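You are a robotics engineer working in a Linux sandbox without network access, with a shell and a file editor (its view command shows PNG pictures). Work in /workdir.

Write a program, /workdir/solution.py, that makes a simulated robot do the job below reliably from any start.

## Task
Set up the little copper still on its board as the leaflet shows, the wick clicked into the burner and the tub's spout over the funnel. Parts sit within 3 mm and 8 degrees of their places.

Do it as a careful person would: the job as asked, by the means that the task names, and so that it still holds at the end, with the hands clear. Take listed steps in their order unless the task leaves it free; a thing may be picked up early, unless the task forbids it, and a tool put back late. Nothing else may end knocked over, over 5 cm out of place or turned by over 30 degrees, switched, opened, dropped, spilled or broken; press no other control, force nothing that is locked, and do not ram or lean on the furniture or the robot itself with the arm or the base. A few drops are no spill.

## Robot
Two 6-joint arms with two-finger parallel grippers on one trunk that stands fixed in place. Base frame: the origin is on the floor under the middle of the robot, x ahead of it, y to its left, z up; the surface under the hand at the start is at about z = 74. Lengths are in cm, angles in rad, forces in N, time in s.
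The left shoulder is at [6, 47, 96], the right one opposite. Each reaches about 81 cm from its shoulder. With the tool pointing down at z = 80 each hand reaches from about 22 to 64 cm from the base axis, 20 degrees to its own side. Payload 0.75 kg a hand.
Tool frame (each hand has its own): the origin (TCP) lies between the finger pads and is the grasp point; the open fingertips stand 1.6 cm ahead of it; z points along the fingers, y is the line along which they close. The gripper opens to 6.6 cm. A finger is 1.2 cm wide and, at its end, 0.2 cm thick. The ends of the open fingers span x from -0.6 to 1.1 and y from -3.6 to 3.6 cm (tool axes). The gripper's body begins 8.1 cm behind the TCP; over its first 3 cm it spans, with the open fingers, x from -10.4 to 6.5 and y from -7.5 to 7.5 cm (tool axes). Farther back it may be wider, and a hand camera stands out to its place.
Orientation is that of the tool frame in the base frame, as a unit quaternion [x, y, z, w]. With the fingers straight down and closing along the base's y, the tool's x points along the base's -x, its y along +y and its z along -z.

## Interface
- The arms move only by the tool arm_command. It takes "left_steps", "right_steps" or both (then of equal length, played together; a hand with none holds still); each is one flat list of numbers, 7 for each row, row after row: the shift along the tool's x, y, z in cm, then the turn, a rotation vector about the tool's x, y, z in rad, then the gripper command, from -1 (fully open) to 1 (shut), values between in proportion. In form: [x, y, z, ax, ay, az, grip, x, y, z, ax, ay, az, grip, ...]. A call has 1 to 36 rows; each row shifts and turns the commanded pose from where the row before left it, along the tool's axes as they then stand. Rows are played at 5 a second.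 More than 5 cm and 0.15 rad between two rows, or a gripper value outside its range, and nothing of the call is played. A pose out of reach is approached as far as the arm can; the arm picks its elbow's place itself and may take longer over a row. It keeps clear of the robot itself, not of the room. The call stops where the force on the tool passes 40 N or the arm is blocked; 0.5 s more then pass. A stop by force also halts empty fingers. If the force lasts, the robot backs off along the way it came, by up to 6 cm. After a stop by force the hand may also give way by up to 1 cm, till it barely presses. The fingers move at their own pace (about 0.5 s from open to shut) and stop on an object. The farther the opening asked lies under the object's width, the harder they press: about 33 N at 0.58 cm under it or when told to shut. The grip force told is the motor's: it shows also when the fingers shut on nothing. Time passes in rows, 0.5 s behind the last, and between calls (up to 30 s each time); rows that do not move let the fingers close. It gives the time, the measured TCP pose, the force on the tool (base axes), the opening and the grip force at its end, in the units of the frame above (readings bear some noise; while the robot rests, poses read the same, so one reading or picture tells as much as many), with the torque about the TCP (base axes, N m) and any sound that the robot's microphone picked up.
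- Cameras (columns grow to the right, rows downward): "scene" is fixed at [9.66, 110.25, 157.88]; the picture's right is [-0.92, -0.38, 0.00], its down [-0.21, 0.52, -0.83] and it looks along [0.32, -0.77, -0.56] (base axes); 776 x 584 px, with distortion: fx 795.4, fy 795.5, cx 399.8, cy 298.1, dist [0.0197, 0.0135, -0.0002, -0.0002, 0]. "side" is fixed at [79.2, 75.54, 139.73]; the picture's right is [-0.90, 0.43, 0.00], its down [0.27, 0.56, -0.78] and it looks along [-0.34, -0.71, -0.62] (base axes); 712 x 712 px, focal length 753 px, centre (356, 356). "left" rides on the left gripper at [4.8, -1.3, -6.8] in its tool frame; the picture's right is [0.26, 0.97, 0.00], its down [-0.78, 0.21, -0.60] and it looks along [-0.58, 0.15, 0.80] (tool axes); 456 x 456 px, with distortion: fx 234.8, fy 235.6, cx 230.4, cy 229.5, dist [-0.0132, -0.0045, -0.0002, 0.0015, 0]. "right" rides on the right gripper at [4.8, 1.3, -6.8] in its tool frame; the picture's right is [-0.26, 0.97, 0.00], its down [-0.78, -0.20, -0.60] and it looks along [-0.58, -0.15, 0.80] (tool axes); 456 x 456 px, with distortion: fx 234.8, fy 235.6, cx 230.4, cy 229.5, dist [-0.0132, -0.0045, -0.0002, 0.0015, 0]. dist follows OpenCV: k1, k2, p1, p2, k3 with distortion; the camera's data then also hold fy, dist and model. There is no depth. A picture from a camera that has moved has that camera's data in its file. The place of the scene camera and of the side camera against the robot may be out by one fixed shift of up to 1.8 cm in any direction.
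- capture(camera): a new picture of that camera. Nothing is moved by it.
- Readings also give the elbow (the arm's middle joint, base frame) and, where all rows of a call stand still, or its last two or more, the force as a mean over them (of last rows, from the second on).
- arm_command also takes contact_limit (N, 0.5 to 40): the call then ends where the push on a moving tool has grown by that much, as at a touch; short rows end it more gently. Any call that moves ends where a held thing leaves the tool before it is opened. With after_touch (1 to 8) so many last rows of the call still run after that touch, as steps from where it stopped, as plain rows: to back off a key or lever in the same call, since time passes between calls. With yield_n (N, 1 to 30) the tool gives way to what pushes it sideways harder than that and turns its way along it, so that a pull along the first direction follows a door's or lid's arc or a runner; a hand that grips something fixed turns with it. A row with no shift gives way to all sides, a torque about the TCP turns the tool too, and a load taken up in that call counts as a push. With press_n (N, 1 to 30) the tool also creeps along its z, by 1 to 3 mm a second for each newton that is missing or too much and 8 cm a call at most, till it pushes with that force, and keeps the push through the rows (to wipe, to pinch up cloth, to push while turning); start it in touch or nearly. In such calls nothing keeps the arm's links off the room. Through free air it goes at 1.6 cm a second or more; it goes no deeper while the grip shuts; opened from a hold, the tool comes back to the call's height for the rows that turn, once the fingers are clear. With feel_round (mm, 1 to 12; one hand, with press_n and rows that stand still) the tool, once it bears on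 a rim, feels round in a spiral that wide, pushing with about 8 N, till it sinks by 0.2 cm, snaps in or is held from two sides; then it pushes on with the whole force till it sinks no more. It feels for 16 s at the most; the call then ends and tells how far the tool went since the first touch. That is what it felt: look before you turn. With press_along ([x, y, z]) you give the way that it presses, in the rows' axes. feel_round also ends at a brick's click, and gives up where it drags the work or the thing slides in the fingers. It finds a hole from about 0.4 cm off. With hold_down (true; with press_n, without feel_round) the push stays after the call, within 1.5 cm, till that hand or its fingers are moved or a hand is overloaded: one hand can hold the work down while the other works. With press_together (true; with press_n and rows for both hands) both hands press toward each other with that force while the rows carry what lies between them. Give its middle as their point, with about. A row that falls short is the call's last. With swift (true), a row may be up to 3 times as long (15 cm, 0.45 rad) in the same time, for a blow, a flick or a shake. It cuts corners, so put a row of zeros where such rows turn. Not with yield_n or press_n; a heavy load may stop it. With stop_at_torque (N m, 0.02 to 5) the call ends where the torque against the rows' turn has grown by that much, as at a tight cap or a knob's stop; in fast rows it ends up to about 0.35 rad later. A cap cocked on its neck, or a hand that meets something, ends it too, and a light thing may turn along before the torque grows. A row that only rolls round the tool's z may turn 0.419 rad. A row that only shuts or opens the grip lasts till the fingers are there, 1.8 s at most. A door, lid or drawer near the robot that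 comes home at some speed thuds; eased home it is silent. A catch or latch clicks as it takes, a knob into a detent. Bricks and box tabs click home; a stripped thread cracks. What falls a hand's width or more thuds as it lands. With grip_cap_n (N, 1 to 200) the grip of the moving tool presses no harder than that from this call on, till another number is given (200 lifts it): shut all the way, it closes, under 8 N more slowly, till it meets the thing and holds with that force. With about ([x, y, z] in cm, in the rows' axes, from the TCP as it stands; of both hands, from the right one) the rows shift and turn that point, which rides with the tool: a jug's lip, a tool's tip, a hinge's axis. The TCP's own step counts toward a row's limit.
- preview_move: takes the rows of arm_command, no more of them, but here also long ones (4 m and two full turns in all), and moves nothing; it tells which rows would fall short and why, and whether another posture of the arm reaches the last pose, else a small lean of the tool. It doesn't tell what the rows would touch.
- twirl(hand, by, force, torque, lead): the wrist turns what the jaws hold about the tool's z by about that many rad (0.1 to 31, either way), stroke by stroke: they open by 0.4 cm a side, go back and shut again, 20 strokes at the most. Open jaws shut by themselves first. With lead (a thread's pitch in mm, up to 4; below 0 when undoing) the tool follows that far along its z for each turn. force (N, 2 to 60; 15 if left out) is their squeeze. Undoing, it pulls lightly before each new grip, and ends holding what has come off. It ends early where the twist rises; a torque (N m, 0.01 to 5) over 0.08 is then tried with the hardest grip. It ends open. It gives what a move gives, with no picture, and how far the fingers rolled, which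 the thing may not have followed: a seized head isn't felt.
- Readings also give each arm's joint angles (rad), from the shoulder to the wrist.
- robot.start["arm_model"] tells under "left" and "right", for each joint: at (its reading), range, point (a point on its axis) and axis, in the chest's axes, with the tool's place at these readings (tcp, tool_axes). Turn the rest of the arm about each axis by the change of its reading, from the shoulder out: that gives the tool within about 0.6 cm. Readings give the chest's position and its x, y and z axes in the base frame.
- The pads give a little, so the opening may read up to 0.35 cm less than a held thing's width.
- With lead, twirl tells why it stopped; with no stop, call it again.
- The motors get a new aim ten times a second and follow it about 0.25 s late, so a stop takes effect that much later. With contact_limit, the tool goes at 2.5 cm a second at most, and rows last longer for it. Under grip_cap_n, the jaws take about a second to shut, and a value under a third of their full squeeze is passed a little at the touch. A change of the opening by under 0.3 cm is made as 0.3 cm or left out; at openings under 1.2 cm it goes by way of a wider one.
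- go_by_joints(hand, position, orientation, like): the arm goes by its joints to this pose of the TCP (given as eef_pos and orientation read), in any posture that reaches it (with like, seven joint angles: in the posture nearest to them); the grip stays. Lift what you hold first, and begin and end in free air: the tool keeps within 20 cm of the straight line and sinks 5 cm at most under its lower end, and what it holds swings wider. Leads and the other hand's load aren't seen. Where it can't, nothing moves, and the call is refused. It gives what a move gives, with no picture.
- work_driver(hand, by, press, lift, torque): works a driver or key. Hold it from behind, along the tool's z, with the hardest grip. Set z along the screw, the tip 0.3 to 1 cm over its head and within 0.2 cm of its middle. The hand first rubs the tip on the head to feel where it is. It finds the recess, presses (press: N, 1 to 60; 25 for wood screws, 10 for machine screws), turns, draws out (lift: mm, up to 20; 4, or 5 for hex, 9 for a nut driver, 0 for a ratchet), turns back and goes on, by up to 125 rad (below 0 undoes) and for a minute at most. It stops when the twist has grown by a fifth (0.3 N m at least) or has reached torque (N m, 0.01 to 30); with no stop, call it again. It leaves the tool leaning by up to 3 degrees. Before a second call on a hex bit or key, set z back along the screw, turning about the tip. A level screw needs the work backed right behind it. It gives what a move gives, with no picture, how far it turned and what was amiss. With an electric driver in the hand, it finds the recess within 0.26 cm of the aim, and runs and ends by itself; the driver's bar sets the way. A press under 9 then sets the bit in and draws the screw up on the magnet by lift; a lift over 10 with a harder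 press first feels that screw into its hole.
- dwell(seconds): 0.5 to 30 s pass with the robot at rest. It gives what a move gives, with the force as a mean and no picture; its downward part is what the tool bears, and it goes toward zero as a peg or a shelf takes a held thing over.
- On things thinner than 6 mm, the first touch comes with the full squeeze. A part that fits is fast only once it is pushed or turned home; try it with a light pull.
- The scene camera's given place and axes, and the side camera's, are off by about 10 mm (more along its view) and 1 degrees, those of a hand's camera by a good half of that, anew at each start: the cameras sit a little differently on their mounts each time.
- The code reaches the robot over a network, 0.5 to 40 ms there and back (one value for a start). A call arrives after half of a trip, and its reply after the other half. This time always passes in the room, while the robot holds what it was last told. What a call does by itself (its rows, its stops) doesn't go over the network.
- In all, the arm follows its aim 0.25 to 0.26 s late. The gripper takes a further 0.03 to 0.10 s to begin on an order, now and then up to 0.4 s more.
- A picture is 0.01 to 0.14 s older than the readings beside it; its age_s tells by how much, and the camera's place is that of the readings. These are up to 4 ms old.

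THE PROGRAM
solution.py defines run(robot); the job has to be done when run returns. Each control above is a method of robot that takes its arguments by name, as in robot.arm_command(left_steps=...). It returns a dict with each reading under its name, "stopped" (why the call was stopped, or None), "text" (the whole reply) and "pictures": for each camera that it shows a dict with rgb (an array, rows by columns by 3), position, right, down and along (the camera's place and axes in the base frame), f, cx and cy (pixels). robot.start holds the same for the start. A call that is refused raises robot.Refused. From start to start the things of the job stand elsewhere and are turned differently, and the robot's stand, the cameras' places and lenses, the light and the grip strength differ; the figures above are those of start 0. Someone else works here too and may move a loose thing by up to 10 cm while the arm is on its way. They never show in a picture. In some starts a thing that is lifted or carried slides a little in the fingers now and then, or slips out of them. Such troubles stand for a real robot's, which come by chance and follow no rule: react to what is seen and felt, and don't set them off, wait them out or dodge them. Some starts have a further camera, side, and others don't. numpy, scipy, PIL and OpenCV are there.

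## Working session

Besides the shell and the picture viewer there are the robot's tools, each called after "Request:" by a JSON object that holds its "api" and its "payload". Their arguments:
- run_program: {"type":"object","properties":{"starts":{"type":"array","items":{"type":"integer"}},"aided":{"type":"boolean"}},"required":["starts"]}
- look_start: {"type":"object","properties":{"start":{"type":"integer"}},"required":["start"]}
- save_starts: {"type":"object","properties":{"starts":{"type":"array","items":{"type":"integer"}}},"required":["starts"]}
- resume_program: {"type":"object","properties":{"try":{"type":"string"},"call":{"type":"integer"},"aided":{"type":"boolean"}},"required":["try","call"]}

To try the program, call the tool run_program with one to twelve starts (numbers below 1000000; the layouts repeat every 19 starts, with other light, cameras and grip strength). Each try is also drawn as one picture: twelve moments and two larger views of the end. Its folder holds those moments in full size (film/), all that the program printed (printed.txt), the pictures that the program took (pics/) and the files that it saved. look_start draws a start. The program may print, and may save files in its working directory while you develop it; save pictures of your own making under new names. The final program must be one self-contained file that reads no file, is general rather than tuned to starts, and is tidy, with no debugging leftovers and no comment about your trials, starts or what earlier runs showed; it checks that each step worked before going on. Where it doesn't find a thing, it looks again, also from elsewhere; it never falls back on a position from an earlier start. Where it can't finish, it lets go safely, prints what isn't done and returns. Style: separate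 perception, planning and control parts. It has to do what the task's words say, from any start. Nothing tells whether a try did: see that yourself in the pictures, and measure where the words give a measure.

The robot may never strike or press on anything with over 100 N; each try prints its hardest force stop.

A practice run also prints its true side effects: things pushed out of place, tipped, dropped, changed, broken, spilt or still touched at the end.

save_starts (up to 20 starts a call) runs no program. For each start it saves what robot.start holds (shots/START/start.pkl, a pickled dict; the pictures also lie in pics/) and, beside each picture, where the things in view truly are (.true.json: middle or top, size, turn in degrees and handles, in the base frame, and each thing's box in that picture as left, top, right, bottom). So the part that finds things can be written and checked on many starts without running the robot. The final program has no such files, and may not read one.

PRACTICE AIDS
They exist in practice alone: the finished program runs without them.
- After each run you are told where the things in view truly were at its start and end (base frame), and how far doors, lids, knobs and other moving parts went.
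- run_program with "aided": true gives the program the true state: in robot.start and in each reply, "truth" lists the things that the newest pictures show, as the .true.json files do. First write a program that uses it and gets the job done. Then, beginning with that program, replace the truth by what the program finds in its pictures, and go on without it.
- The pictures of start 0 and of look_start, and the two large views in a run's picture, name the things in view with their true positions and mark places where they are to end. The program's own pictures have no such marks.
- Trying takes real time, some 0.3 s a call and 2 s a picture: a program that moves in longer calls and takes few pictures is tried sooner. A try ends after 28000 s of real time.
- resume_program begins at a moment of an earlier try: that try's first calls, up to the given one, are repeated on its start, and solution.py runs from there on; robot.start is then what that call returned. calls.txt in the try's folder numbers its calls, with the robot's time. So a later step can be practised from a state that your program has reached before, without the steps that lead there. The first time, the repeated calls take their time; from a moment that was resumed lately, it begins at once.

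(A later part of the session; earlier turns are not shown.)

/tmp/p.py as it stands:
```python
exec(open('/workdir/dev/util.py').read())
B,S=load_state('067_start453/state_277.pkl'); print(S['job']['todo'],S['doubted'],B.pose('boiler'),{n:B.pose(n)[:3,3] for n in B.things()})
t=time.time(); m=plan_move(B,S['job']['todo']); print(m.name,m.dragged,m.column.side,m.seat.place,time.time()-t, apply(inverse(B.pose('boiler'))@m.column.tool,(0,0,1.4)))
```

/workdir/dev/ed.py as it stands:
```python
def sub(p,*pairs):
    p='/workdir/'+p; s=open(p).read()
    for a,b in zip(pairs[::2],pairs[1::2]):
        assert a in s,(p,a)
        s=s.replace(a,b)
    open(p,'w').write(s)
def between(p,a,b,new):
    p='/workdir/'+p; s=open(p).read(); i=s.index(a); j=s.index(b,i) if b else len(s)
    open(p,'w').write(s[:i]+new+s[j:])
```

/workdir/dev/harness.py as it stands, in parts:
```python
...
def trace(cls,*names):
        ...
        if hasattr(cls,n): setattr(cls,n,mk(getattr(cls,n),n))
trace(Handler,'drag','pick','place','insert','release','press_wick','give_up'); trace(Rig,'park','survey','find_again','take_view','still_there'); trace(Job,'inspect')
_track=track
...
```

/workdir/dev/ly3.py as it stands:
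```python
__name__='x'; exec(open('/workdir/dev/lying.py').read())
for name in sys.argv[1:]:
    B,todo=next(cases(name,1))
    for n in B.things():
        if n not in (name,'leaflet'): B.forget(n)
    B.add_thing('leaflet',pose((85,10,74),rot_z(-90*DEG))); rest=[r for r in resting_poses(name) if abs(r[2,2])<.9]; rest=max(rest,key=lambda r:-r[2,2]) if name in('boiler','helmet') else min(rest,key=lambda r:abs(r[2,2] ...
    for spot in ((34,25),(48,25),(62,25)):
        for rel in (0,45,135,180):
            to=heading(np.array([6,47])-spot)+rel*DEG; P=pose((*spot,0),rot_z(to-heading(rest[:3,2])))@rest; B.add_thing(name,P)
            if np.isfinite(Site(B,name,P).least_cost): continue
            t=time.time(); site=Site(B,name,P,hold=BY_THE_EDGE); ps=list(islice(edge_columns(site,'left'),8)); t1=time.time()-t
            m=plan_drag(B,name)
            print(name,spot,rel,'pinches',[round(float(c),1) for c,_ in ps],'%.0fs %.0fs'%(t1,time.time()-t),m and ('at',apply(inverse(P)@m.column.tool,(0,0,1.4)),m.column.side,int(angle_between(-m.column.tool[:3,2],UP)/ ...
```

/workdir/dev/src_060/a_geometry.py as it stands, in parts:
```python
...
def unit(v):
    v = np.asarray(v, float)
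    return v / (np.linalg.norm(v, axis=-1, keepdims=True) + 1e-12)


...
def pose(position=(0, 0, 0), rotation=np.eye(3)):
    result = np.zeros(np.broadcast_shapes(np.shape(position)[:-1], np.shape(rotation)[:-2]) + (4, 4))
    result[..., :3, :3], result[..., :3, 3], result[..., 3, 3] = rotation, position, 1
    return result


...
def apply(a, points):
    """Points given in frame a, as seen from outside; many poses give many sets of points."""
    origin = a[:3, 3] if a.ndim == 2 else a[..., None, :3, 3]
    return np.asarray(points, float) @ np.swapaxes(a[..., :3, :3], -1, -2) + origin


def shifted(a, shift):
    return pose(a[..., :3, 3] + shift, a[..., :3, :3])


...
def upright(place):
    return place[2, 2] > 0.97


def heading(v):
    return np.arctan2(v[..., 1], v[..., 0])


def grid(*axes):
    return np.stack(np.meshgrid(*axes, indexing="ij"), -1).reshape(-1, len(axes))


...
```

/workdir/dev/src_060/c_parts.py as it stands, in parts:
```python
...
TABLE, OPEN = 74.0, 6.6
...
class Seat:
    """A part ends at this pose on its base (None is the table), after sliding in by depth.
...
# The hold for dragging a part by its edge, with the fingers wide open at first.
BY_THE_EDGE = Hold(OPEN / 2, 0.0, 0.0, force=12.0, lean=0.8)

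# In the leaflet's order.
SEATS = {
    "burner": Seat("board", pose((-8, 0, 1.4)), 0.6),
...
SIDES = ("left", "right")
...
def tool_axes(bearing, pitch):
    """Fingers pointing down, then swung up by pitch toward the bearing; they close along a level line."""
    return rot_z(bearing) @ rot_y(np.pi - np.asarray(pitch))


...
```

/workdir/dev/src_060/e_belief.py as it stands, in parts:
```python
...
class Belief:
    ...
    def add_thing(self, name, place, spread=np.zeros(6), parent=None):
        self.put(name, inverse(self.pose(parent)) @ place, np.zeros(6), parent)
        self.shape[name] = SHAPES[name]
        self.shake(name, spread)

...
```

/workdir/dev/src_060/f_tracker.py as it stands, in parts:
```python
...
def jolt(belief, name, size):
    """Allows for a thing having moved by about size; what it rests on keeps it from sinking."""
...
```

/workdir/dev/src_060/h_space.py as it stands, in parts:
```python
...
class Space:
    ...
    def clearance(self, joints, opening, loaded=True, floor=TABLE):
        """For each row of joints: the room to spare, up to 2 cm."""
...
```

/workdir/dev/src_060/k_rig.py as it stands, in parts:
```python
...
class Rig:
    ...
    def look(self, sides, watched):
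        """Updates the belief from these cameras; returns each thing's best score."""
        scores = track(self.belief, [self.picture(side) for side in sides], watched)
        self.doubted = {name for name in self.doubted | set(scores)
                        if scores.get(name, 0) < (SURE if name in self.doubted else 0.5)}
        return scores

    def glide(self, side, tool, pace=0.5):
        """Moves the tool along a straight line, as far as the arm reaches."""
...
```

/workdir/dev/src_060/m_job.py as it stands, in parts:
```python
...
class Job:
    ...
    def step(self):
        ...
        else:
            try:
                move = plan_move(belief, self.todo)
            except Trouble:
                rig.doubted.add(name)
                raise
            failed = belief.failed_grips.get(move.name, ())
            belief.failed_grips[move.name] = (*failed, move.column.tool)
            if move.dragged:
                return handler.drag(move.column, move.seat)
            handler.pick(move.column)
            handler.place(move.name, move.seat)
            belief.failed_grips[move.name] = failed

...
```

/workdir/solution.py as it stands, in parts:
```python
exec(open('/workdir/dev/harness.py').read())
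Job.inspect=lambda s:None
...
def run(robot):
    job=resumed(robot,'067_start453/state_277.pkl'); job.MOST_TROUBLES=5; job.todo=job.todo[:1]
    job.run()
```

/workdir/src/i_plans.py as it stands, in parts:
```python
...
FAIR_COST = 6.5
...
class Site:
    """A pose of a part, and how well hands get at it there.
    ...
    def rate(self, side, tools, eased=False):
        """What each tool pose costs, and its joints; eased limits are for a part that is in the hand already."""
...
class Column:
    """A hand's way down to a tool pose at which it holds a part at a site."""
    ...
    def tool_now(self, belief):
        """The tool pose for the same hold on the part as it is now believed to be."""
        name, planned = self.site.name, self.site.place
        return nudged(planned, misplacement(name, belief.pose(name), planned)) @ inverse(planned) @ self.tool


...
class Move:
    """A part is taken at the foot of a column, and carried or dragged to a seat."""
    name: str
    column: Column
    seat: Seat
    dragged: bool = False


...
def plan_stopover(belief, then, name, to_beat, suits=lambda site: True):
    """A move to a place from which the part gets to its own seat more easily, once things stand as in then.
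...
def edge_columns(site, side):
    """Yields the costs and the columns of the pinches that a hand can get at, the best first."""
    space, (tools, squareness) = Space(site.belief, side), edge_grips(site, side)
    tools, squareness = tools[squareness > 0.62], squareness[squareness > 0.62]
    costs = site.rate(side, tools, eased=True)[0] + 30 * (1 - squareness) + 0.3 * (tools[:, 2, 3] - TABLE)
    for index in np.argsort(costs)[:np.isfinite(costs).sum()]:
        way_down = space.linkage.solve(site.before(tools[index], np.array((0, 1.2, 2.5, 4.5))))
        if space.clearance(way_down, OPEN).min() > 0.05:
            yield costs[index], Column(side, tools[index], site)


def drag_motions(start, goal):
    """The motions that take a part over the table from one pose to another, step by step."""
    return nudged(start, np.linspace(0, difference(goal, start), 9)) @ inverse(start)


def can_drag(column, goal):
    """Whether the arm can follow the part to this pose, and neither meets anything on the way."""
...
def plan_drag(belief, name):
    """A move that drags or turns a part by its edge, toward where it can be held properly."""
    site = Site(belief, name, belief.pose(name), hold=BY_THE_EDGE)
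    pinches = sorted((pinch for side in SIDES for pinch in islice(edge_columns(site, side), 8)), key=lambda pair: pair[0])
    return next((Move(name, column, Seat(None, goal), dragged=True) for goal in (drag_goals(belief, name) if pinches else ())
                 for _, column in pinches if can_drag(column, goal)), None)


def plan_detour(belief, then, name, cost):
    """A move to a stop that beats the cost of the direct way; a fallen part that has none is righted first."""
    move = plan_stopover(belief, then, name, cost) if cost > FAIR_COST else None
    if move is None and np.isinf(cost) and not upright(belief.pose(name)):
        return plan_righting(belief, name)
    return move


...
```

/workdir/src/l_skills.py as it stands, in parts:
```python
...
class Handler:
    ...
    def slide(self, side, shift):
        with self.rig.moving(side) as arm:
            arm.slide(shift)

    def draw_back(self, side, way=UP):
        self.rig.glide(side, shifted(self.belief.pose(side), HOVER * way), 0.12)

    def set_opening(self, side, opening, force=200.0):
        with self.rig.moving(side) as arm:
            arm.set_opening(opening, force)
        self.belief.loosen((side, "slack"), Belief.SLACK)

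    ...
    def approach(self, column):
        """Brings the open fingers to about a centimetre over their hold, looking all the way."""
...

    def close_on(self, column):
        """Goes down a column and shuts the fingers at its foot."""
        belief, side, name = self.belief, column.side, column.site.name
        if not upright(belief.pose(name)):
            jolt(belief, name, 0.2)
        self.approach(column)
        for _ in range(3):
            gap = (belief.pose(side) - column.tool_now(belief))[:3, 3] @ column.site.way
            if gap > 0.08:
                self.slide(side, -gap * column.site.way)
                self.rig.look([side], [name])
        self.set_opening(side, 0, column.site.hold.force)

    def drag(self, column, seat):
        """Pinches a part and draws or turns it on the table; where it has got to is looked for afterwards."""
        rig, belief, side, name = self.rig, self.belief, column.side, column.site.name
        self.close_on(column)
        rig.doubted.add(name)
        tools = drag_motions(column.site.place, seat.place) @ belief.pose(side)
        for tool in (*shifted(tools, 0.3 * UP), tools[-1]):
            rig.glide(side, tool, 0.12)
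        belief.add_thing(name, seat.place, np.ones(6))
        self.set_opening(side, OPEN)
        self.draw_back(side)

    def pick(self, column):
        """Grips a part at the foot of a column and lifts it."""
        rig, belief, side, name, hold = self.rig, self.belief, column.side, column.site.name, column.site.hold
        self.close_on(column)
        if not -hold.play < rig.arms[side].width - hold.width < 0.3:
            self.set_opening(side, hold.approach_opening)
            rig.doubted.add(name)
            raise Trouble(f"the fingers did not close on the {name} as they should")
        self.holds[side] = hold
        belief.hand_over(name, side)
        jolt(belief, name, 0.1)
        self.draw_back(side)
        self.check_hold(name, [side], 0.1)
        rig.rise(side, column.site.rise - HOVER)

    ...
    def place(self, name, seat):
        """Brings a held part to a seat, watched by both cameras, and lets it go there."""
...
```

Request:
{"api": "resume_program", "payload": {"try": "067_start453", "call": 277, "aided": true}}

```text
start 453: the program ran to its end; ended at 776 s after 197 calls; force stops 0; side effects: none; picture: runs/069_start453/film.png
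truly, at the start (base frame, cm): still board middle [56.6, 9.8, 75.5], turned 116.0 degrees; spirit burner middle [49.4, 48.5, 75.3], turned -119.0 degrees; iron trivet middle [35.4, 35.7, 77.1], turned -172.0 degrees; copper boiler middle [56.8, 35.4, 78.4], turned 86.0 degrees; mash sieve middle [41.2, 54.3, 75.6], turned 139.0 degrees; copper helmet middle [58.6, 55.5, 77.3], turned -107.0 degrees; oak pillar middle [54.5, -35.0, 78.3], turned -109.0 degrees; cooling tub middle [63.8, -17.0, 77.9], turned 111.0 degrees; copper coil middle [43.1, -30.6, 78.2], turned -119.0 degrees; swan neck pipe middle [37.8, 3.4, 79.5], turned -83.0 degrees; dial thermometer middle [38.6, 14.1, 76.5], turned 94.0 degrees; blue flask middle [45.1, -20.5, 76.8], turned -9.0 degrees; small funnel middle [47.8, -12.6, 75.5], turned 135.0 degrees; wick plug middle [68.3, 31.7, 75.0], turned 155.0 degrees; pipe holder middle [37.4, 6.4, 76.5], turned -83.0 degrees
truly, at the end (base frame, cm): still board middle [56.6, 9.8, 75.5], turned 115.0 degrees; spirit burner middle [60.0, 2.6, 76.7], turned 125.0 degrees; iron trivet middle [59.9, 2.5, 78.5], turned 33.0 degrees; copper boiler middle [53.9, 45.6, 78.4], turned 45.0 degrees; mash sieve middle [41.2, 54.3, 75.6], turned 139.0 degrees; copper helmet middle [58.6, 55.5, 77.3], turned -107.0 degrees; oak pillar middle [54.5, -35.0, 78.3], turned -109.0 degrees; cooling tub middle [63.8, -17.0, 77.9], turned 111.0 degrees; copper coil middle [43.1, -30.6, 78.2], turned -119.0 degrees; swan neck pipe middle [37.8, 3.4, 79.5], turned -83.0 degrees; dial thermometer middle [38.6, 14.1, 76.5], turned 94.0 degrees; blue flask middle [45.1, -20.5, 76.8], turned -9.0 degrees; small funnel middle [47.8, -12.6, 75.5], turned 135.0 degrees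; wick plug middle [60.0, 2.6, 78.4], turned 152.0 degrees; pipe holder middle [37.4, 6.4, 76.5], turned -83.0 degrees
A step did not work: the boiler is not where it was believed to be
A step did not work: the boiler is not where it was believed to be
A step did not work: the left arm stopped: stopped in row 2 (left hand): the held thing left the tool; the commanded pose is now the measured one
A step did not work: the left arm stopped: stopped in row 5 (left hand): the held thing left the tool; the commanded pose is now the measured one
A step did not work: the boiler has slipped
A step did not work: the boiler has slipped
Not done: boiler
```

```bash
cd /workdir && cut -c1-190 runs/069_start453/log.txt | grep -v "park\|take_view" | head -130
```

```text
   0.0 c277  STATE 277 ['boiler'] MB 90
   0.0 c277  find_again boiler
 406.0 c282   found ['boiler'] 2 {'boiler': (1.05, [59.7, 45.4, 81.1], 124, 43)} 10.7s
 406.0 c282  drag boiler col(left [61.93 48.85 84.19] lean25 b-48 rise10.8) seat(None [62.92 39.7  81.11])
 426.8 c284   L1 l boiler=91 moved [ 0.07 -0.07 -0.01] |  w6.60
 428.0 c286   L2 l boiler=94 moved [-0.02 -0.04 -0.1 ] |  w6.60
 429.1 c288   L3 l boiler=92 moved [0.02 0.03 0.05] |  w6.60
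 431.3 c291   L4 l boiler=48 moved [0. 0. 0.] |  w6.60
 431.3 c291   TROUBLE in drag the boiler is not where it was believed to be
 431.3 c291  STATE 291 ['boiler'] MB 227
 432.6 c292  find_again boiler
 438.2 c296   found ['boiler'] 2 {'boiler': (0.93, [58.6, 46.9, 81.1], 124, 33)} 12.0s
 438.2 c296  drag boiler col(left [59.77 51.3  83.45] lean32 b-47 rise10.8) seat(None [61.65 40.63 81.12])
 460.3 c298   L5 l boiler=93 moved [ 0.13 -0.03 -0.08] |  w6.60
 461.6 c300   L6 l boiler=93 moved [-0.03 -0.04 -0.03] |  w6.60
 462.7 c302   L7 l boiler=90 moved [ 0.04  0.18 -0.01] | hel93 w6.60
 467.2 c307   L8 l boiler=48 moved [ 0.03 -0.02 -0.05] | hel93 w6.60
 467.2 c307   TROUBLE in drag the boiler is not where it was believed to be
 467.2 c307  STATE 307 ['boiler'] MB 228
 468.7 c308  find_again boiler
 468.7 c308   survey <<run_path>.Survey object at 0x7f8b77db4ad0> 4
 490.9 c325   found ['boiler'] 8 {'boiler': (1.06, [63.7, 42.9, 81.1], 124, 67)} 20.5s
 520.5 c330   found ['boiler'] 2 {'boiler': (0.99, [63.9, 42.8, 81.1], 124, 69)} 11.8s
 520.5 c330  drag boiler col(left [66.4  45.67 83.69] lean47 b-49 rise10.8) seat(None [60.6  42.68 81.11])
 543.8 c332   L9 l boiler=88 moved [-0.09  0.01  0.1 ] |  w6.60
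 545.0 c334   L10 l boiler=89 moved [ 0.01 -0.04 -0.06] |  w6.60
 546.0 c336   L11 l boiler=85 moved [ 0.06 -0.06 -0.06] |  w6.60
 547.2 c338   L12 l boiler=80 moved [-0.04  0.03  0.02] |  w6.60
 548.7 c340   L13 l boiler=81 moved [-0.02 -0.    0.02] |  w6.60
 551.0 c343   L14 l boiler=81 moved [-0.   -0.01  0.01] |  w6.60
 552.2 c345   L15 l boiler=78 moved [-0.    0.03  0.01] |  w6.60
 553.3 c347   L16 l boiler=77 moved [-0.01 -0.01  0.  ] |  w6.60
 554.7 c348   opening 0.00 -> 5.85
 559.8 c351   REPLY arm_command stopped in row 2 (left hand): the held thing left the tool; the commanded pose is now the measured one []
 560.6 c352   TROUBLE in drag the left arm stopped: stopped in row 2 (left hand): the held thing left the tool; the commanded pose is now the measured one
 560.6 c352  STATE 352 ['boiler'] MB 235
 561.5 c353  opening 1.20 -> 1.19
 562.4 c354  find_again boiler
 569.0 c359   found ['boiler'] 2 {'boiler': (0.97, [62.9, 43.3, 81.2], 123, 77)} 11.9s
 569.0 c359  drag boiler col(left [60.56 46.59 83.92] lean26 b16 rise10.7) seat(None [59.66 38.48 81.15])
 589.7 c361   L17 l boiler=90 moved [ 0.02  0.08 -0.02] | hel91 w6.60
 591.0 c363   L18 l boiler=93 moved [ 0.02 -0.    0.02] | hel91 w6.60
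 592.1 c365   L19 l boiler=87 moved [ 0.01 -0.01 -0.02] | hel94 w6.60
 595.5 c369   L20 l boiler=83 moved [-0.01 -0.01 -0.01] | hel92 w6.60
 597.0 c371   L21 l boiler=83 moved [-0.01 -0.   -0.01] | hel92 w6.60
 598.5 c373   L22 l boiler=83 moved [-0.01 -0.01 -0.  ] | hel92 w6.60
 599.9 c375   L23 l boiler=86 moved [ 0. -0. -0.] | hel92 w6.60
 600.8 c377   L24 l boiler=84 moved [ 0. -0. -0.] | hel92 w6.60
 603.1 c378   opening 0.00 -> 4.93
 607.8 c380   REPLY arm_command stopped in row 5 (left hand): the held thing left the tool; the commanded pose is now the measured one []
 608.5 c381   TROUBLE in drag the left arm stopped: stopped in row 5 (left hand): the held thing left the tool; the commanded pose is now the measured one
 608.5 c381  STATE 381 ['boiler'] MB 235
 609.4 c382  opening 1.20 -> 1.19
 610.3 c383  find_again boiler
 616.9 c387   found ['boiler'] 2 {'boiler': (1.03, [77.1, 51.7, 81.1], 124, 167)} 17.9s
 616.9 c387  drag boiler col(left [69.66 53.27 77.56] lean23 b-10 rise10.8) seat(None [71.92 48.43 81.11])
 644.1 c389   L25 l boiler=93 moved [-0.01  0.04  0.08] |  w6.60
 645.3 c391   L26 l boiler=97 moved [-0.02 -0.03 -0.02] |  w6.60
 646.6 c393   L27 l boiler=94 moved [-0.   -0.01 -0.  ] |  w6.60
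 650.0 c397   L28 l boiler=92 moved [-0.02 -0.03  0.02] |  w6.60
 651.3 c399   L29 l boiler=93 moved [ 0.    0.01 -0.01] |  w6.60
 652.5 c401   L30 l boiler=92 moved [-0.01  0.02  0.01] |  w6.60
 654.4 c402   opening 0.00 -> 5.24
 674.2 c413   opening 6.60 -> 6.60
 677.0 c414  STATE 414 ['boiler'] MB 253
 678.1 c415  find_again boiler
 678.1 c415   survey <<run_path>.Survey object at 0x7f8b6803bb10> 4
 699.6 c432   found ['boiler'] 8 {'boiler': (1.02, [69.9, 51.6, 81.1], 124, -133)} 7.8s
 716.7 c437   found ['boiler'] 2 {'boiler': (0.91, [69.6, 51.7, 81.1], 123, -134)} 12.4s
 716.7 c437  pick boiler col(left [64.48 46.45 77.5 ] lean48 b45 rise10.7)
 734.1 c439   L31 l boiler=93 moved [ 0.06 -0.08  0.07] | hel93 w6.60
 735.4 c441   L32 l boiler=89 moved [ 0.01  0.02 -0.02] | hel91 w6.60
 736.5 c443   L33 l boiler=91 moved [-0.01  0.01 -0.  ] | hel87 w6.60
 739.8 c447   L34 l boiler=85 moved [ 0.   -0.01 -0.01] | hel81 w6.60
 743.2 c451   L35 l boiler=85 moved [-0. -0. -0.] | hel81 w6.60
 745.5 c454   L36 l boiler=84 moved [0. 0. 0.] | hel78 w6.60
 747.0 c456   L37 l boiler=81 moved [0. 0. 0.] | hel84 w6.60
 748.0 c458   L38 l boiler=82 moved [0. 0. 0.] | hel86 w6.60
 749.8 c459   opening 0.00 -> 5.27
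 752.4 c461   L39 l boiler=47 inhand [-0.02 -0.06 -0.12] | hel86 w5.27
 752.4 c462   L40 l boiler=53 inhand [ 0.02 -0.01 -0.01] | hel89 w5.27
 752.4 c462   TROUBLE in pick the boiler has slipped
 752.4 c462  STATE 462 ['boiler'] MB 253
 752.4 c463  L41 l boiler=73 inhand [0.65 0.2  3.18] | hel89 w5.27
 755.5 c464  place boiler seat(None [54. 40. 74.])
 762.4 c466   L42 l boiler=56 inhand [ 0. -0. -0.] | boa92 hel55 sie97 w5.10
 762.4 c467   L43 l boiler=57 inhand [-0. -0. -0.] | boa93 hel51 sie97 w5.10
 762.4 c467   TROUBLE in place the boiler has slipped
 762.4 c467  give_up boiler
 768.5 c470   REPLY arm_command stopped in row 10 (left hand): the force on the tool changed by as much as was asked; the commanded pose now lies on the row's line, as far along as the tool 
 769.9 c472  opening 6.30 -> 6.29
 775.7 c474  END real 451 cpu 156 MB 253
```

View /workdir/runs/069_start453/film.png

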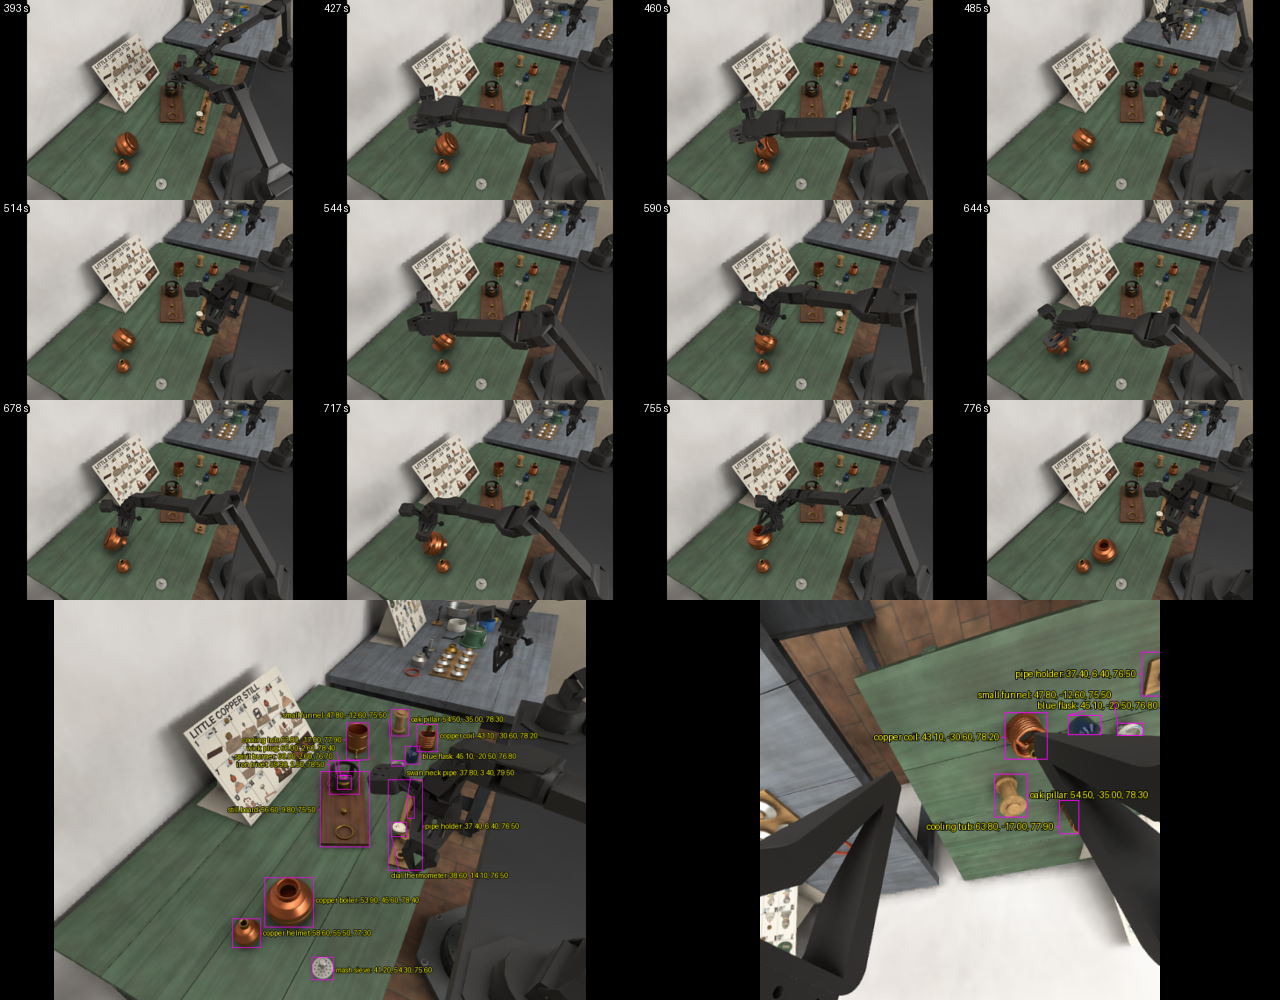

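```bash
cd /workdir && python - <<'F'
exec(open('dev/ed.py').read())
sub('src/l_skills.py','''        tools = drag_motions(column.site.place, seat.place) @ belief.pose(side)
        for tool in (*shifted(tools, 0.3 * UP), tools[-1]):
''','''        for tool in drag_motions(column.site.place, seat.place)[1:] @ belief.pose(side):
''')
sub('src/c_parts.py','force=12.0, lean=0.8','force=6.0, lean=0.8')
sub('src/i_plans.py','''        if space.clearance(way_down, OPEN).min() > 0.05:
''','''        if (space.clearance(way_down, OPEN) > (0.05, 0.25, 0.25, 0.25)).all():
''')
F
sed -i 's/MOST_TROUBLES=5/MOST_TROUBLES=9/' solution.py
```

```text
(no output)
```

Request:
{"api": "resume_program", "payload": {"try": "067_start453", "call": 277, "aided": true}}

```text
start 453: the program ran to its end; ended at 1068 s after 356 calls; force stops 0; side effects: none; picture: runs/070_start453/film.png
truly, at the start (base frame, cm): still board middle [56.6, 9.8, 75.5], turned 116.0 degrees; spirit burner middle [49.4, 48.5, 75.3], turned -119.0 degrees; iron trivet middle [35.4, 35.7, 77.1], turned -172.0 degrees; copper boiler middle [56.8, 35.4, 78.4], turned 86.0 degrees; mash sieve middle [41.2, 54.3, 75.6], turned 139.0 degrees; copper helmet middle [58.6, 55.5, 77.3], turned -107.0 degrees; oak pillar middle [54.5, -35.0, 78.3], turned -109.0 degrees; cooling tub middle [63.8, -17.0, 77.9], turned 111.0 degrees; copper coil middle [43.1, -30.6, 78.2], turned -119.0 degrees; swan neck pipe middle [37.8, 3.4, 79.5], turned -83.0 degrees; dial thermometer middle [38.6, 14.1, 76.5], turned 94.0 degrees; blue flask middle [45.1, -20.5, 76.8], turned -9.0 degrees; small funnel middle [47.8, -12.6, 75.5], turned 135.0 degrees; wick plug middle [68.3, 31.7, 75.0], turned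 155.0 degrees; pipe holder middle [37.4, 6.4, 76.5], turned -83.0 degrees
truly, at the end (base frame, cm): still board middle [56.6, 9.8, 75.5], turned 115.0 degrees; spirit burner middle [60.0, 2.6, 76.7], turned 125.0 degrees; iron trivet middle [59.9, 2.5, 78.5], turned 33.0 degrees; copper boiler middle [91.6, 35.3, 78.4], turned -73.0 degrees; mash sieve middle [41.2, 54.3, 75.6], turned 139.0 degrees; copper helmet middle [58.6, 55.5, 77.3], turned -107.0 degrees; oak pillar middle [54.5, -35.0, 78.3], turned -109.0 degrees; cooling tub middle [63.8, -17.0, 77.9], turned 111.0 degrees; copper coil middle [43.1, -30.6, 78.2], turned -119.0 degrees; swan neck pipe middle [37.8, 3.4, 79.5], turned -83.0 degrees; dial thermometer middle [38.6, 14.1, 76.5], turned 94.0 degrees; blue flask middle [45.1, -20.5, 76.8], turned -9.0 degrees; small funnel middle [47.8, -12.6, 75.5], turned 135.0 degrees; wick plug middle [60.0, 2.6, 78.4], turned 152.0 degrees; pipe holder middle [37.4, 6.4, 76.5], turned -83.0 degrees
A step did not work: the left arm stopped: stopped in row 10 (left hand): the held thing left the tool; the commanded pose is now the measured one
A step did not work: the left arm stopped: stopped in row 2 (left hand): the held thing left the tool; the commanded pose is now the measured one
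A step did not work: the left arm stopped: stopped in row 1 (left hand): the held thing left the tool; the commanded pose is now the measured one
A step did not work: the boiler is not where it was believed to be
A step did not work: the left arm stopped: stopped in row 10 (left hand): the held thing left the tool; the commanded pose is now the measured one
A step did not work: the left arm stopped: stopped in row 7 (left hand): the held thing left the tool; the commanded pose is now the measured one
A step did not work: the left arm stopped: stopped in row 5 (left hand): the held thing left the tool; the commanded pose is now the measured one
A step did not work: the boiler is not to be found
A step did not work: the boiler is not to be found
A step did not work: the boiler is not to be found
Not done: boiler
```

```bash
cd /workdir && cut -c1-150 runs/070_start453/log.txt | grep "found\|drag boiler\|opening 0\|pick\|REPLY" | head -60
```

```text
 406.2 c282   found ['boiler'] 2 {'boiler': (1.04, [59.6, 45.4, 81.1], 124, 43)} 11.8s
 406.2 c282  drag boiler col(left [59.7  49.34 84.26] lean22 b-16 rise10.8) seat(None [62.9  39.7  81.11])
 443.7 c303   opening 0.00 -> 4.18
 447.1 c304   REPLY arm_command stopped in row 10 (left hand): the held thing left the tool; the commanded pose is now the measured one []
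 456.3 c311   found ['boiler'] 2 {'boiler': (1.02, [61.7, 44.6, 81.1], 123, 45)} 12.2s
 456.3 c311  drag boiler col(left [62.07 48.44 84.21] lean26 b-16 rise10.8) seat(None [65.04 44.02 81.12])
 488.1 c328   opening 0.00 -> 5.07
 492.8 c330   REPLY arm_command stopped in row 2 (left hand): the held thing left the tool; the commanded pose is now the measured one []
 517.3 c350   found ['boiler'] 8 {'boiler': (1.03, [63.1, 44.4, 81.2], 124, 52)} 10.1s
 536.5 c355   found ['boiler'] 2 {'boiler': (1.0, [63.4, 44.5, 81.1], 124, 52)} 10.5s
 536.5 c355  drag boiler col(left [61.97 48.52 83.28] lean26 b-9 rise10.8) seat(None [66.74 44.32 81.11])
 574.9 c380   REPLY arm_command stopped in row 1 (left hand): the held thing left the tool; the commanded pose is now the measured one []
 577.6 c383  drag boiler col(left [61.65 50.14 82.67] lean52 b-41 rise10.7) seat(None [54.94 41.63 81.12])
 593.1 c389   found ['boiler'] 2 {'boiler': (0.99, [67.7, 41.6, 81.1], 124, 57)} 11.1s
 593.1 c389  drag boiler col(left [66.88 45.52 83.57] lean22 b-3 rise10.8) seat(None [66.01 41.76 81.11])
 624.7 c407   opening 0.00 -> 5.47
 627.9 c408   REPLY arm_command stopped in row 10 (left hand): the held thing left the tool; the commanded pose is now the measured one []
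 636.3 c415   found ['boiler'] 2 {'boiler': (1.01, [68.2, 41.9, 81.1], 124, 53)} 10.6s
 636.3 c415  drag boiler col(left [68.01 45.75 83.9 ] lean30 b-7 rise10.8) seat(None [66.55 36.81 81.09])
 665.7 c431   opening 0.00 -> 5.17
 670.8 c433   REPLY arm_command stopped in row 7 (left hand): the held thing left the tool; the commanded pose is now the measured one []
 699.6 c453   found ['boiler'] 8 {'boiler': (1.04, [75.4, 40.9, 81.1], 123, 90)} 9.3s
 718.1 c458   found ['boiler'] 2 {'boiler': (0.96, [74.9, 40.7, 81.2], 123, 91)} 10.7s
 718.1 c458  drag boiler col(left [70.92 42.7  83.64] lean39 b30 rise10.7) seat(None [65.94 41.48 81.16])
 746.2 c473   opening 0.00 -> 4.32
 749.2 c474   REPLY arm_command stopped in row 5 (left hand): the held thing left the tool; the commanded pose is now the measured one []
 756.7 c481   found ['boiler'] 2 {'boiler': (1.02, [84.1, 43.5, 81.1], 123, 130)} 23.0s
 756.7 c481  drag boiler col(left [76.8  47.29 77.41] lean45 b-12 rise10.7) seat(None [80.   50.   81.11])
 799.3 c498   opening 0.00 -> 0.03
 820.3 c513   found ['boiler'] 2 {} 8.4s
 835.0 c517   found ['boiler'] 4 {} 14.9s
 869.0 c534   found ['boiler'] 8 {} 8.3s
 902.3 c552   found ['boiler'] 8 {} 4.8s
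 902.3 c552   TROUBLE in find_again the boiler is not to be found
 928.3 c570   found ['boiler'] 8 {} 5.0s
 958.1 c588   found ['boiler'] 8 {} 7.0s
 958.1 c588   TROUBLE in find_again the boiler is not to be found
 975.0 c593   found ['boiler'] 2 {} 8.4s
 989.6 c597   found ['boiler'] 4 {} 14.6s
1026.5 c614   found ['boiler'] 8 {} 4.9s
1057.5 c632   found ['boiler'] 8 {} 7.7s
1057.5 c632   TROUBLE in find_again the boiler is not to be found
```

```bash
cd /workdir && python - <<'F'
exec(open('dev/ed.py').read())
sub('src/l_skills.py','''        for tool in drag_motions(column.site.place, seat.place)[1:] @ belief.pose(side):
''','''        tools = drag_motions(column.site.place, seat.place) @ belief.pose(side)
        for tool in (*shifted(tools, 0.3 * UP), tools[-1]):
''')
sub('src/c_parts.py','force=6.0, lean=0.8','force=12.0, lean=0.8')
sub('src/i_plans.py','''    tools, squareness = tools[squareness > 0.62], squareness[squareness > 0.62]
''','''    square = squareness > (0.72 if upright(site.place) else 0.88)
    tools, squareness = tools[square], squareness[square]
''')
F
export OMP_NUM_THREADS=1 OPENBLAS_NUM_THREADS=1; python dev/ly3.py boiler; grep "STATE" runs/067_start449/log.txt runs/067_start455/log.txt | grep "trivet\|tub"
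```

```text
boiler (34, 25) 0 pinches [] 2s 5s None
boiler (34, 25) 45 pinches [] 2s 5s None
boiler (48, 25) 135 pinches [] 2s 5s None
boiler (48, 25) 180 pinches [] 2s 5s None
boiler (62, 25) 0 pinches [7.0, 13.8] 2s 5s ('at', array([ 2.39, -0.65,  8.37]), 'left', 58, array([ 0.13,  1.75,  0.  ,  0.  , -0.  , 34.82]))
boiler (62, 25) 135 pinches [] 2s 5s None
boiler (62, 25) 180 pinches [] 2s 5s None
runs/067_start449/log.txt: 369.3 c294  STATE 294 ['trivet'] MB 283
runs/067_start449/log.txt: 434.9 c363  STATE 363 ['trivet'] MB 283
runs/067_start449/log.txt: 847.8 c822  STATE 822 ['tub'] MB 283
runs/067_start449/log.txt: 891.3 c863  STATE 863 ['tub'] MB 283
runs/067_start449/log.txt: 944.2 c918  STATE 918 ['tub'] MB 283
runs/067_start455/log.txt: 569.0 c344  STATE 344 ['trivet'] MB 278
runs/067_start455/log.txt: 635.3 c416  STATE 416 ['trivet'] MB 278
runs/067_start455/log.txt: 967.1 c793  STATE 793 ['tub'] MB 278
runs/067_start455/log.txt:1014.7 c841  STATE 841 ['tub'] MB 278
runs/067_start455/log.txt:1060.2 c883  STATE 883 ['tub'] MB 278
```

```bash
cd /workdir && python - <<'F'
exec(open('dev/ed.py').read())
sub('src/i_plans.py','''    """A part is taken at the foot of a column, and carried or dragged to a seat."""
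    name: str
    column: Column
    seat: Seat
    dragged: bool = False
''','''    """A part is met at the foot of a column, and carried, dragged or rolled to a seat."""
    name: str
    column: Column
    seat: Seat
    how: str = "carried"
''',
'Move(name, column, Seat(None, goal), dragged=True)','Move(name, column, Seat(None, goal), "dragged")',
'''def plan_detour(''','''def plan_roll(belief, name):
    """A level stroke over the lying boiler, toward its foot, with the open fingertips astride of its belly."""
    site = Site(belief, name, belief.pose(name), hold=BY_THE_EDGE)
    along = unit(-site.place[:3, 2] * (1, 1, 0))
    top = np.r_[apply(site.place, (0, 0, ROLL_AT))[:2], TABLE + ROLL_HEIGHT]
    axes = tool_axes(*grid(heading(along) + np.array([0, np.pi]), np.arange(-40, 56, 8) * DEG).T)
    tools, goal = pose(top - axes @ (0.19, 0, 1.6), axes), shifted(site.place, ROLL_STROKE * along)
    costs = np.array([site.rate(side, tools, eased=True)[0] for side in SIDES])
    columns = (Column(SIDES[side], tools[index], site)
               for side, index in sorted(np.argwhere(np.isfinite(costs)), key=lambda pair: costs[tuple(pair)]))
    return next((Move(name, column, Seat(None, goal), "rolled") for column in columns if can_drag(column, goal)), None)


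def plan_detour(''',
'''    move = plan_stopover(belief, then, name, cost) if cost > FAIR_COST else None
''','''    move = plan_roll(belief, name) if name == "boiler" and belief.pose(name)[2, 2] < 0.5 else None
    if move is None and cost > FAIR_COST:
        move = plan_stopover(belief, then, name, cost)
''')
sub('src/c_parts.py','''
# In the leaflet's order.''','''
# The boiler rolls upright under fingertips that start this far along its axis and go this far at this height.
ROLL_AT, ROLL_STROKE, ROLL_HEIGHT = 3.8, 13.0, 9.1

# In the leaflet's order.''')
between('src/l_skills.py','    def close_on(','    def pick(','''    def go_down(self, column):
        """Brings the open fingers to the foot of a column."""
        belief, side, name = self.belief, column.side, column.site.name
        if not upright(belief.pose(name)):
            jolt(belief, name, 0.2)
        self.approach(column)
        for _ in range(3):
            gap = (belief.pose(side) - column.tool_now(belief))[:3, 3] @ column.site.way
            if gap > 0.08:
                self.slide(side, -gap * column.site.way)
                self.rig.look([side], [name])

    def drag(self, column, seat):
        """Pinches a part and draws or turns it on the table; where it has got to is looked for afterwards."""
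        rig, belief, side, name = self.rig, self.belief, column.side, column.site.name
        self.go_down(column)
        self.set_opening(side, 0, column.site.hold.force)
        rig.doubted.add(name)
        tools = drag_motions(column.site.place, seat.place) @ belief.pose(side)
        for tool in (*shifted(tools, 0.3 * UP), tools[-1]):
            rig.glide(side, tool, 0.12)
        belief.add_thing(name, seat.place, np.ones(6))
        self.set_opening(side, OPEN)
        self.draw_back(side)

    def roll(self, column, seat):
        """Strokes the open fingertips over a lying part, which rolls along under them; it is looked for afterwards."""
        belief, side, name = self.belief, column.side, column.site.name
        self.go_down(column)
        self.rig.doubted.add(name)
        self.rig.glide(side, drag_motions(column.site.place, seat.place)[-1] @ column.tool_now(belief), 0.12)
        belief.add_thing(name, pose((*seat.place[:2, 3], TABLE)), np.ones(6))
        self.draw_back(side)

''')
sub('src/l_skills.py','''        self.close_on(column)
        if not -hold.play''','''        self.go_down(column)
        self.set_opening(side, 0, hold.force)
        if not -hold.play''')
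sub('src/m_job.py','''            if move.dragged:
                return handler.drag(move.column, move.seat)
''','''            if move.how != "carried":
                return (handler.drag if move.how == "dragged" else handler.roll)(move.column, move.seat)
''')
sub('dev/harness.py',"trace(Handler,'drag',","trace(Handler,'drag','roll',")
F
sed -i 's/m.dragged/m.how/' /tmp/p.py; python /tmp/p.py | tail -5;  sed -i 's/MOST_TROUBLES=9/MOST_TROUBLES=3/' solution.py
```

```text
 [ 0.    0.    0.    1.  ]] {'holder': array([37.26,  6.42, 74.01]), 'pipe': array([37.66,  3.39, 74.99]), 'board': array([56.56,  9.74, 74.01]), 'leaflet': array([76.32,  7.37, 74.  ]), 'boiler': array([59.6 , 45.42, 81.13]), 'tub': array([ 64.58, -18.99,  74.  ]), 'trivet': array([59.96,  2.5 , 75.42]), 'pillar': array([ 54.61, -35.09,  74.  ]), 'coil': array([ 43.09, -30.85,  73.99]), 'helmet': array([58.51, 55.79, 73.99]), 'burner': array([60.04,  2.61, 75.43]), 'flask': array([ 45.17, -20.61,  73.99]), 'thermometer': array([38.45, 14.09, 74.85]), 'sieve': array([40.85, 54.76, 74.01]), 'funnel': array([ 47.79, -12.73,  74.01]), 'wick': array([60.01,  2.63, 77.2 ])}
boiler rolled left [[-0.68  0.41  0.62 50.01]
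 [ 0.74  0.37  0.56 36.65]
 [-0.    0.83 -0.55 81.13]
 [ 0.    0.    0.    1.  ]] 1.667792558670044 [-0.01  3.65  1.45]
```

Request:
{"api": "resume_program", "payload": {"try": "067_start453", "call": 277, "aided": true}}

```text
start 453: the program ran to its end; ended at 538 s after 97 calls; force stops 0; side effects: none; picture: runs/071_start453/film.png
truly, at the start (base frame, cm): still board middle [56.6, 9.8, 75.5], turned 116.0 degrees; spirit burner middle [49.4, 48.5, 75.3], turned -119.0 degrees; iron trivet middle [35.4, 35.7, 77.1], turned -172.0 degrees; copper boiler middle [56.8, 35.4, 78.4], turned 86.0 degrees; mash sieve middle [41.2, 54.3, 75.6], turned 139.0 degrees; copper helmet middle [58.6, 55.5, 77.3], turned -107.0 degrees; oak pillar middle [54.5, -35.0, 78.3], turned -109.0 degrees; cooling tub middle [63.8, -17.0, 77.9], turned 111.0 degrees; copper coil middle [43.1, -30.6, 78.2], turned -119.0 degrees; swan neck pipe middle [37.8, 3.4, 79.5], turned -83.0 degrees; dial thermometer middle [38.6, 14.1, 76.5], turned 94.0 degrees; blue flask middle [45.1, -20.5, 76.8], turned -9.0 degrees; small funnel middle [47.8, -12.6, 75.5], turned 135.0 degrees; wick plug middle [68.3, 31.7, 75.0], turned 155.0 degrees; pipe holder middle [37.4, 6.4, 76.5], turned -83.0 degrees
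truly, at the end (base frame, cm): still board middle [56.6, 9.8, 75.5], turned 115.0 degrees; spirit burner middle [60.0, 2.6, 76.7], turned 125.0 degrees; iron trivet middle [59.9, 2.5, 78.5], turned 33.0 degrees; copper boiler middle [59.9, 2.5, 85.4], turned -64.0 degrees; mash sieve middle [41.2, 54.3, 75.6], turned 139.0 degrees; copper helmet middle [58.6, 55.6, 77.3], turned -107.0 degrees; oak pillar middle [54.5, -35.0, 78.3], turned -109.0 degrees; cooling tub middle [63.8, -17.0, 77.9], turned 111.0 degrees; copper coil middle [43.1, -30.6, 78.2], turned -119.0 degrees; swan neck pipe middle [37.8, 3.4, 79.5], turned -83.0 degrees; dial thermometer middle [38.6, 14.1, 76.5], turned 94.0 degrees; blue flask middle [45.1, -20.5, 76.8], turned -9.0 degrees; small funnel middle [47.8, -12.6, 75.5], turned 135.0 degrees; wick plug middle [60.0, 2.6, 78.4], turned 152.0 degrees; pipe holder middle [37.4, 6.4, 76.5], turned -83.0 degrees
The still is set up.
```

```bash
cd /workdir; cut -c1-150 runs/071_start453/log.txt | head -40
```

```text
   0.0 c277  STATE 277 ['boiler'] MB 91
   0.0 c277  find_again boiler
   0.0 c277   park right
 398.0 c278   take_view left [59.6  45.42 81.13] ['boiler']
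 402.1 c280   park right
 402.1 c280   take_view left [59.6  45.42 81.13] ['boiler']
 405.9 c282   found ['boiler'] 2 {'boiler': (1.05, [59.6, 45.4, 81.1], 124, 43)} 11.4s
 405.9 c282  roll boiler col(left [61.43 47.12 84.56] lean32 b43 rise10.7) seat(None [50.16 36.53 81.13])
 419.1 c284   L1 l boiler=97 moved [ 0.07 -0.03  0.27] | hel91 w6.60
 420.6 c286   L2 l boiler=95 moved [ 0.    0.   -0.03] | hel94 w6.60
 421.7 c288   L3 l boiler=87 moved [-0.01  0.02 -0.06] | hel95 w6.60
 428.6 c295   L4 l boiler=76 moved [-0.34  0.45  0.36] | hel83 w6.60
 430.1 c297   L5 l boiler=76 moved [ 0.12  0.18 -0.05] | hel93 w6.60
 436.1 c303   L6 l boiler=76 moved [0.01 0.01 0.  ] | hel96 w6.60
 437.5 c305   L7 l boiler=75 moved [-0.02  0.01 -0.01] | hel97 w6.60
 439.0 c307   L8 l boiler=73 moved [-0.05  0.03 -0.02] | hel95 w6.60
 440.2 c309   L9 l boiler=71 moved [-0.04  0.03 -0.01] | hel93 w6.60
 450.0 c311  STATE 311 ['boiler'] MB 171
 450.0 c311  find_again boiler
 450.0 c311   park right
 450.0 c311   take_view left [50.16 36.53 74.  ] ['boiler']
 451.3 c313   park right
 451.3 c313   take_view left [50.16 36.53 74.  ] ['boiler']
 456.9 c315   found ['boiler'] 2 {'boiler': (1.13, [52.7, 42.6, 74.0], 0, 70)} 18.3s
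 456.9 c315  pick boiler col(left [52.63 42.01 83.03] lean43 b80 rise10.5)
 481.9 c317   L10 l boiler=91 moved [-0.07  0.02  0.  ] | hel94 sie95 w6.60
 483.3 c319   L11 l boiler=91 moved [-0.01  0.02  0.  ] | hel94 sie93 w6.60
 484.3 c321   L12 l boiler=94 moved [0.01 0.02 0.  ] | hel93 sie93 w6.60
 489.8 c327   L13 l boiler=91 moved [ 0. -0. -0.] | hel93 sie92 w6.60
 493.0 c331   L14 l boiler=94 moved [ 0. -0. -0.] | hel92 sie92 w6.60
 494.0 c333   L15 l boiler=95 moved [ 0.  0. -0.] | hel92 sie92 w6.60
 494.8 c335   L16 l boiler=94 moved [ 0. -0. -0.] | hel93 sie91 w6.60
 496.3 c336   opening 0.00 -> 5.27
 498.8 c338   L17 l boiler=92 inhand [-0.04  0.12 -0.06] | sie90 w5.27
 500.4 c339  place boiler seat(trivet )
 505.4 c340   take_view right
 509.8 c343   L18 rl trivet=81 moved [-0.01  0.08 -0.01] | hol88 boi92 tub92 spo76 the83 boa84 bur75 wic81 w5.24
 509.8 c345   L19 rl boiler=92 inhand [ 0.07 -0.    0.09] | boa83 tri81 bur69 wic91 hol89 tub92 spo75 the88 w5.24
 509.8 c345   insert boiler seat(trivet ) ['right', 'left'] [0.02 0.   0.  ]
 512.1 c348    L20 rl boiler=93 inhand [ 0.01 -0.    0.02] | boa82 tri82 bur71 wic83 hol87 tub90 spo70 the86 w5.24
```

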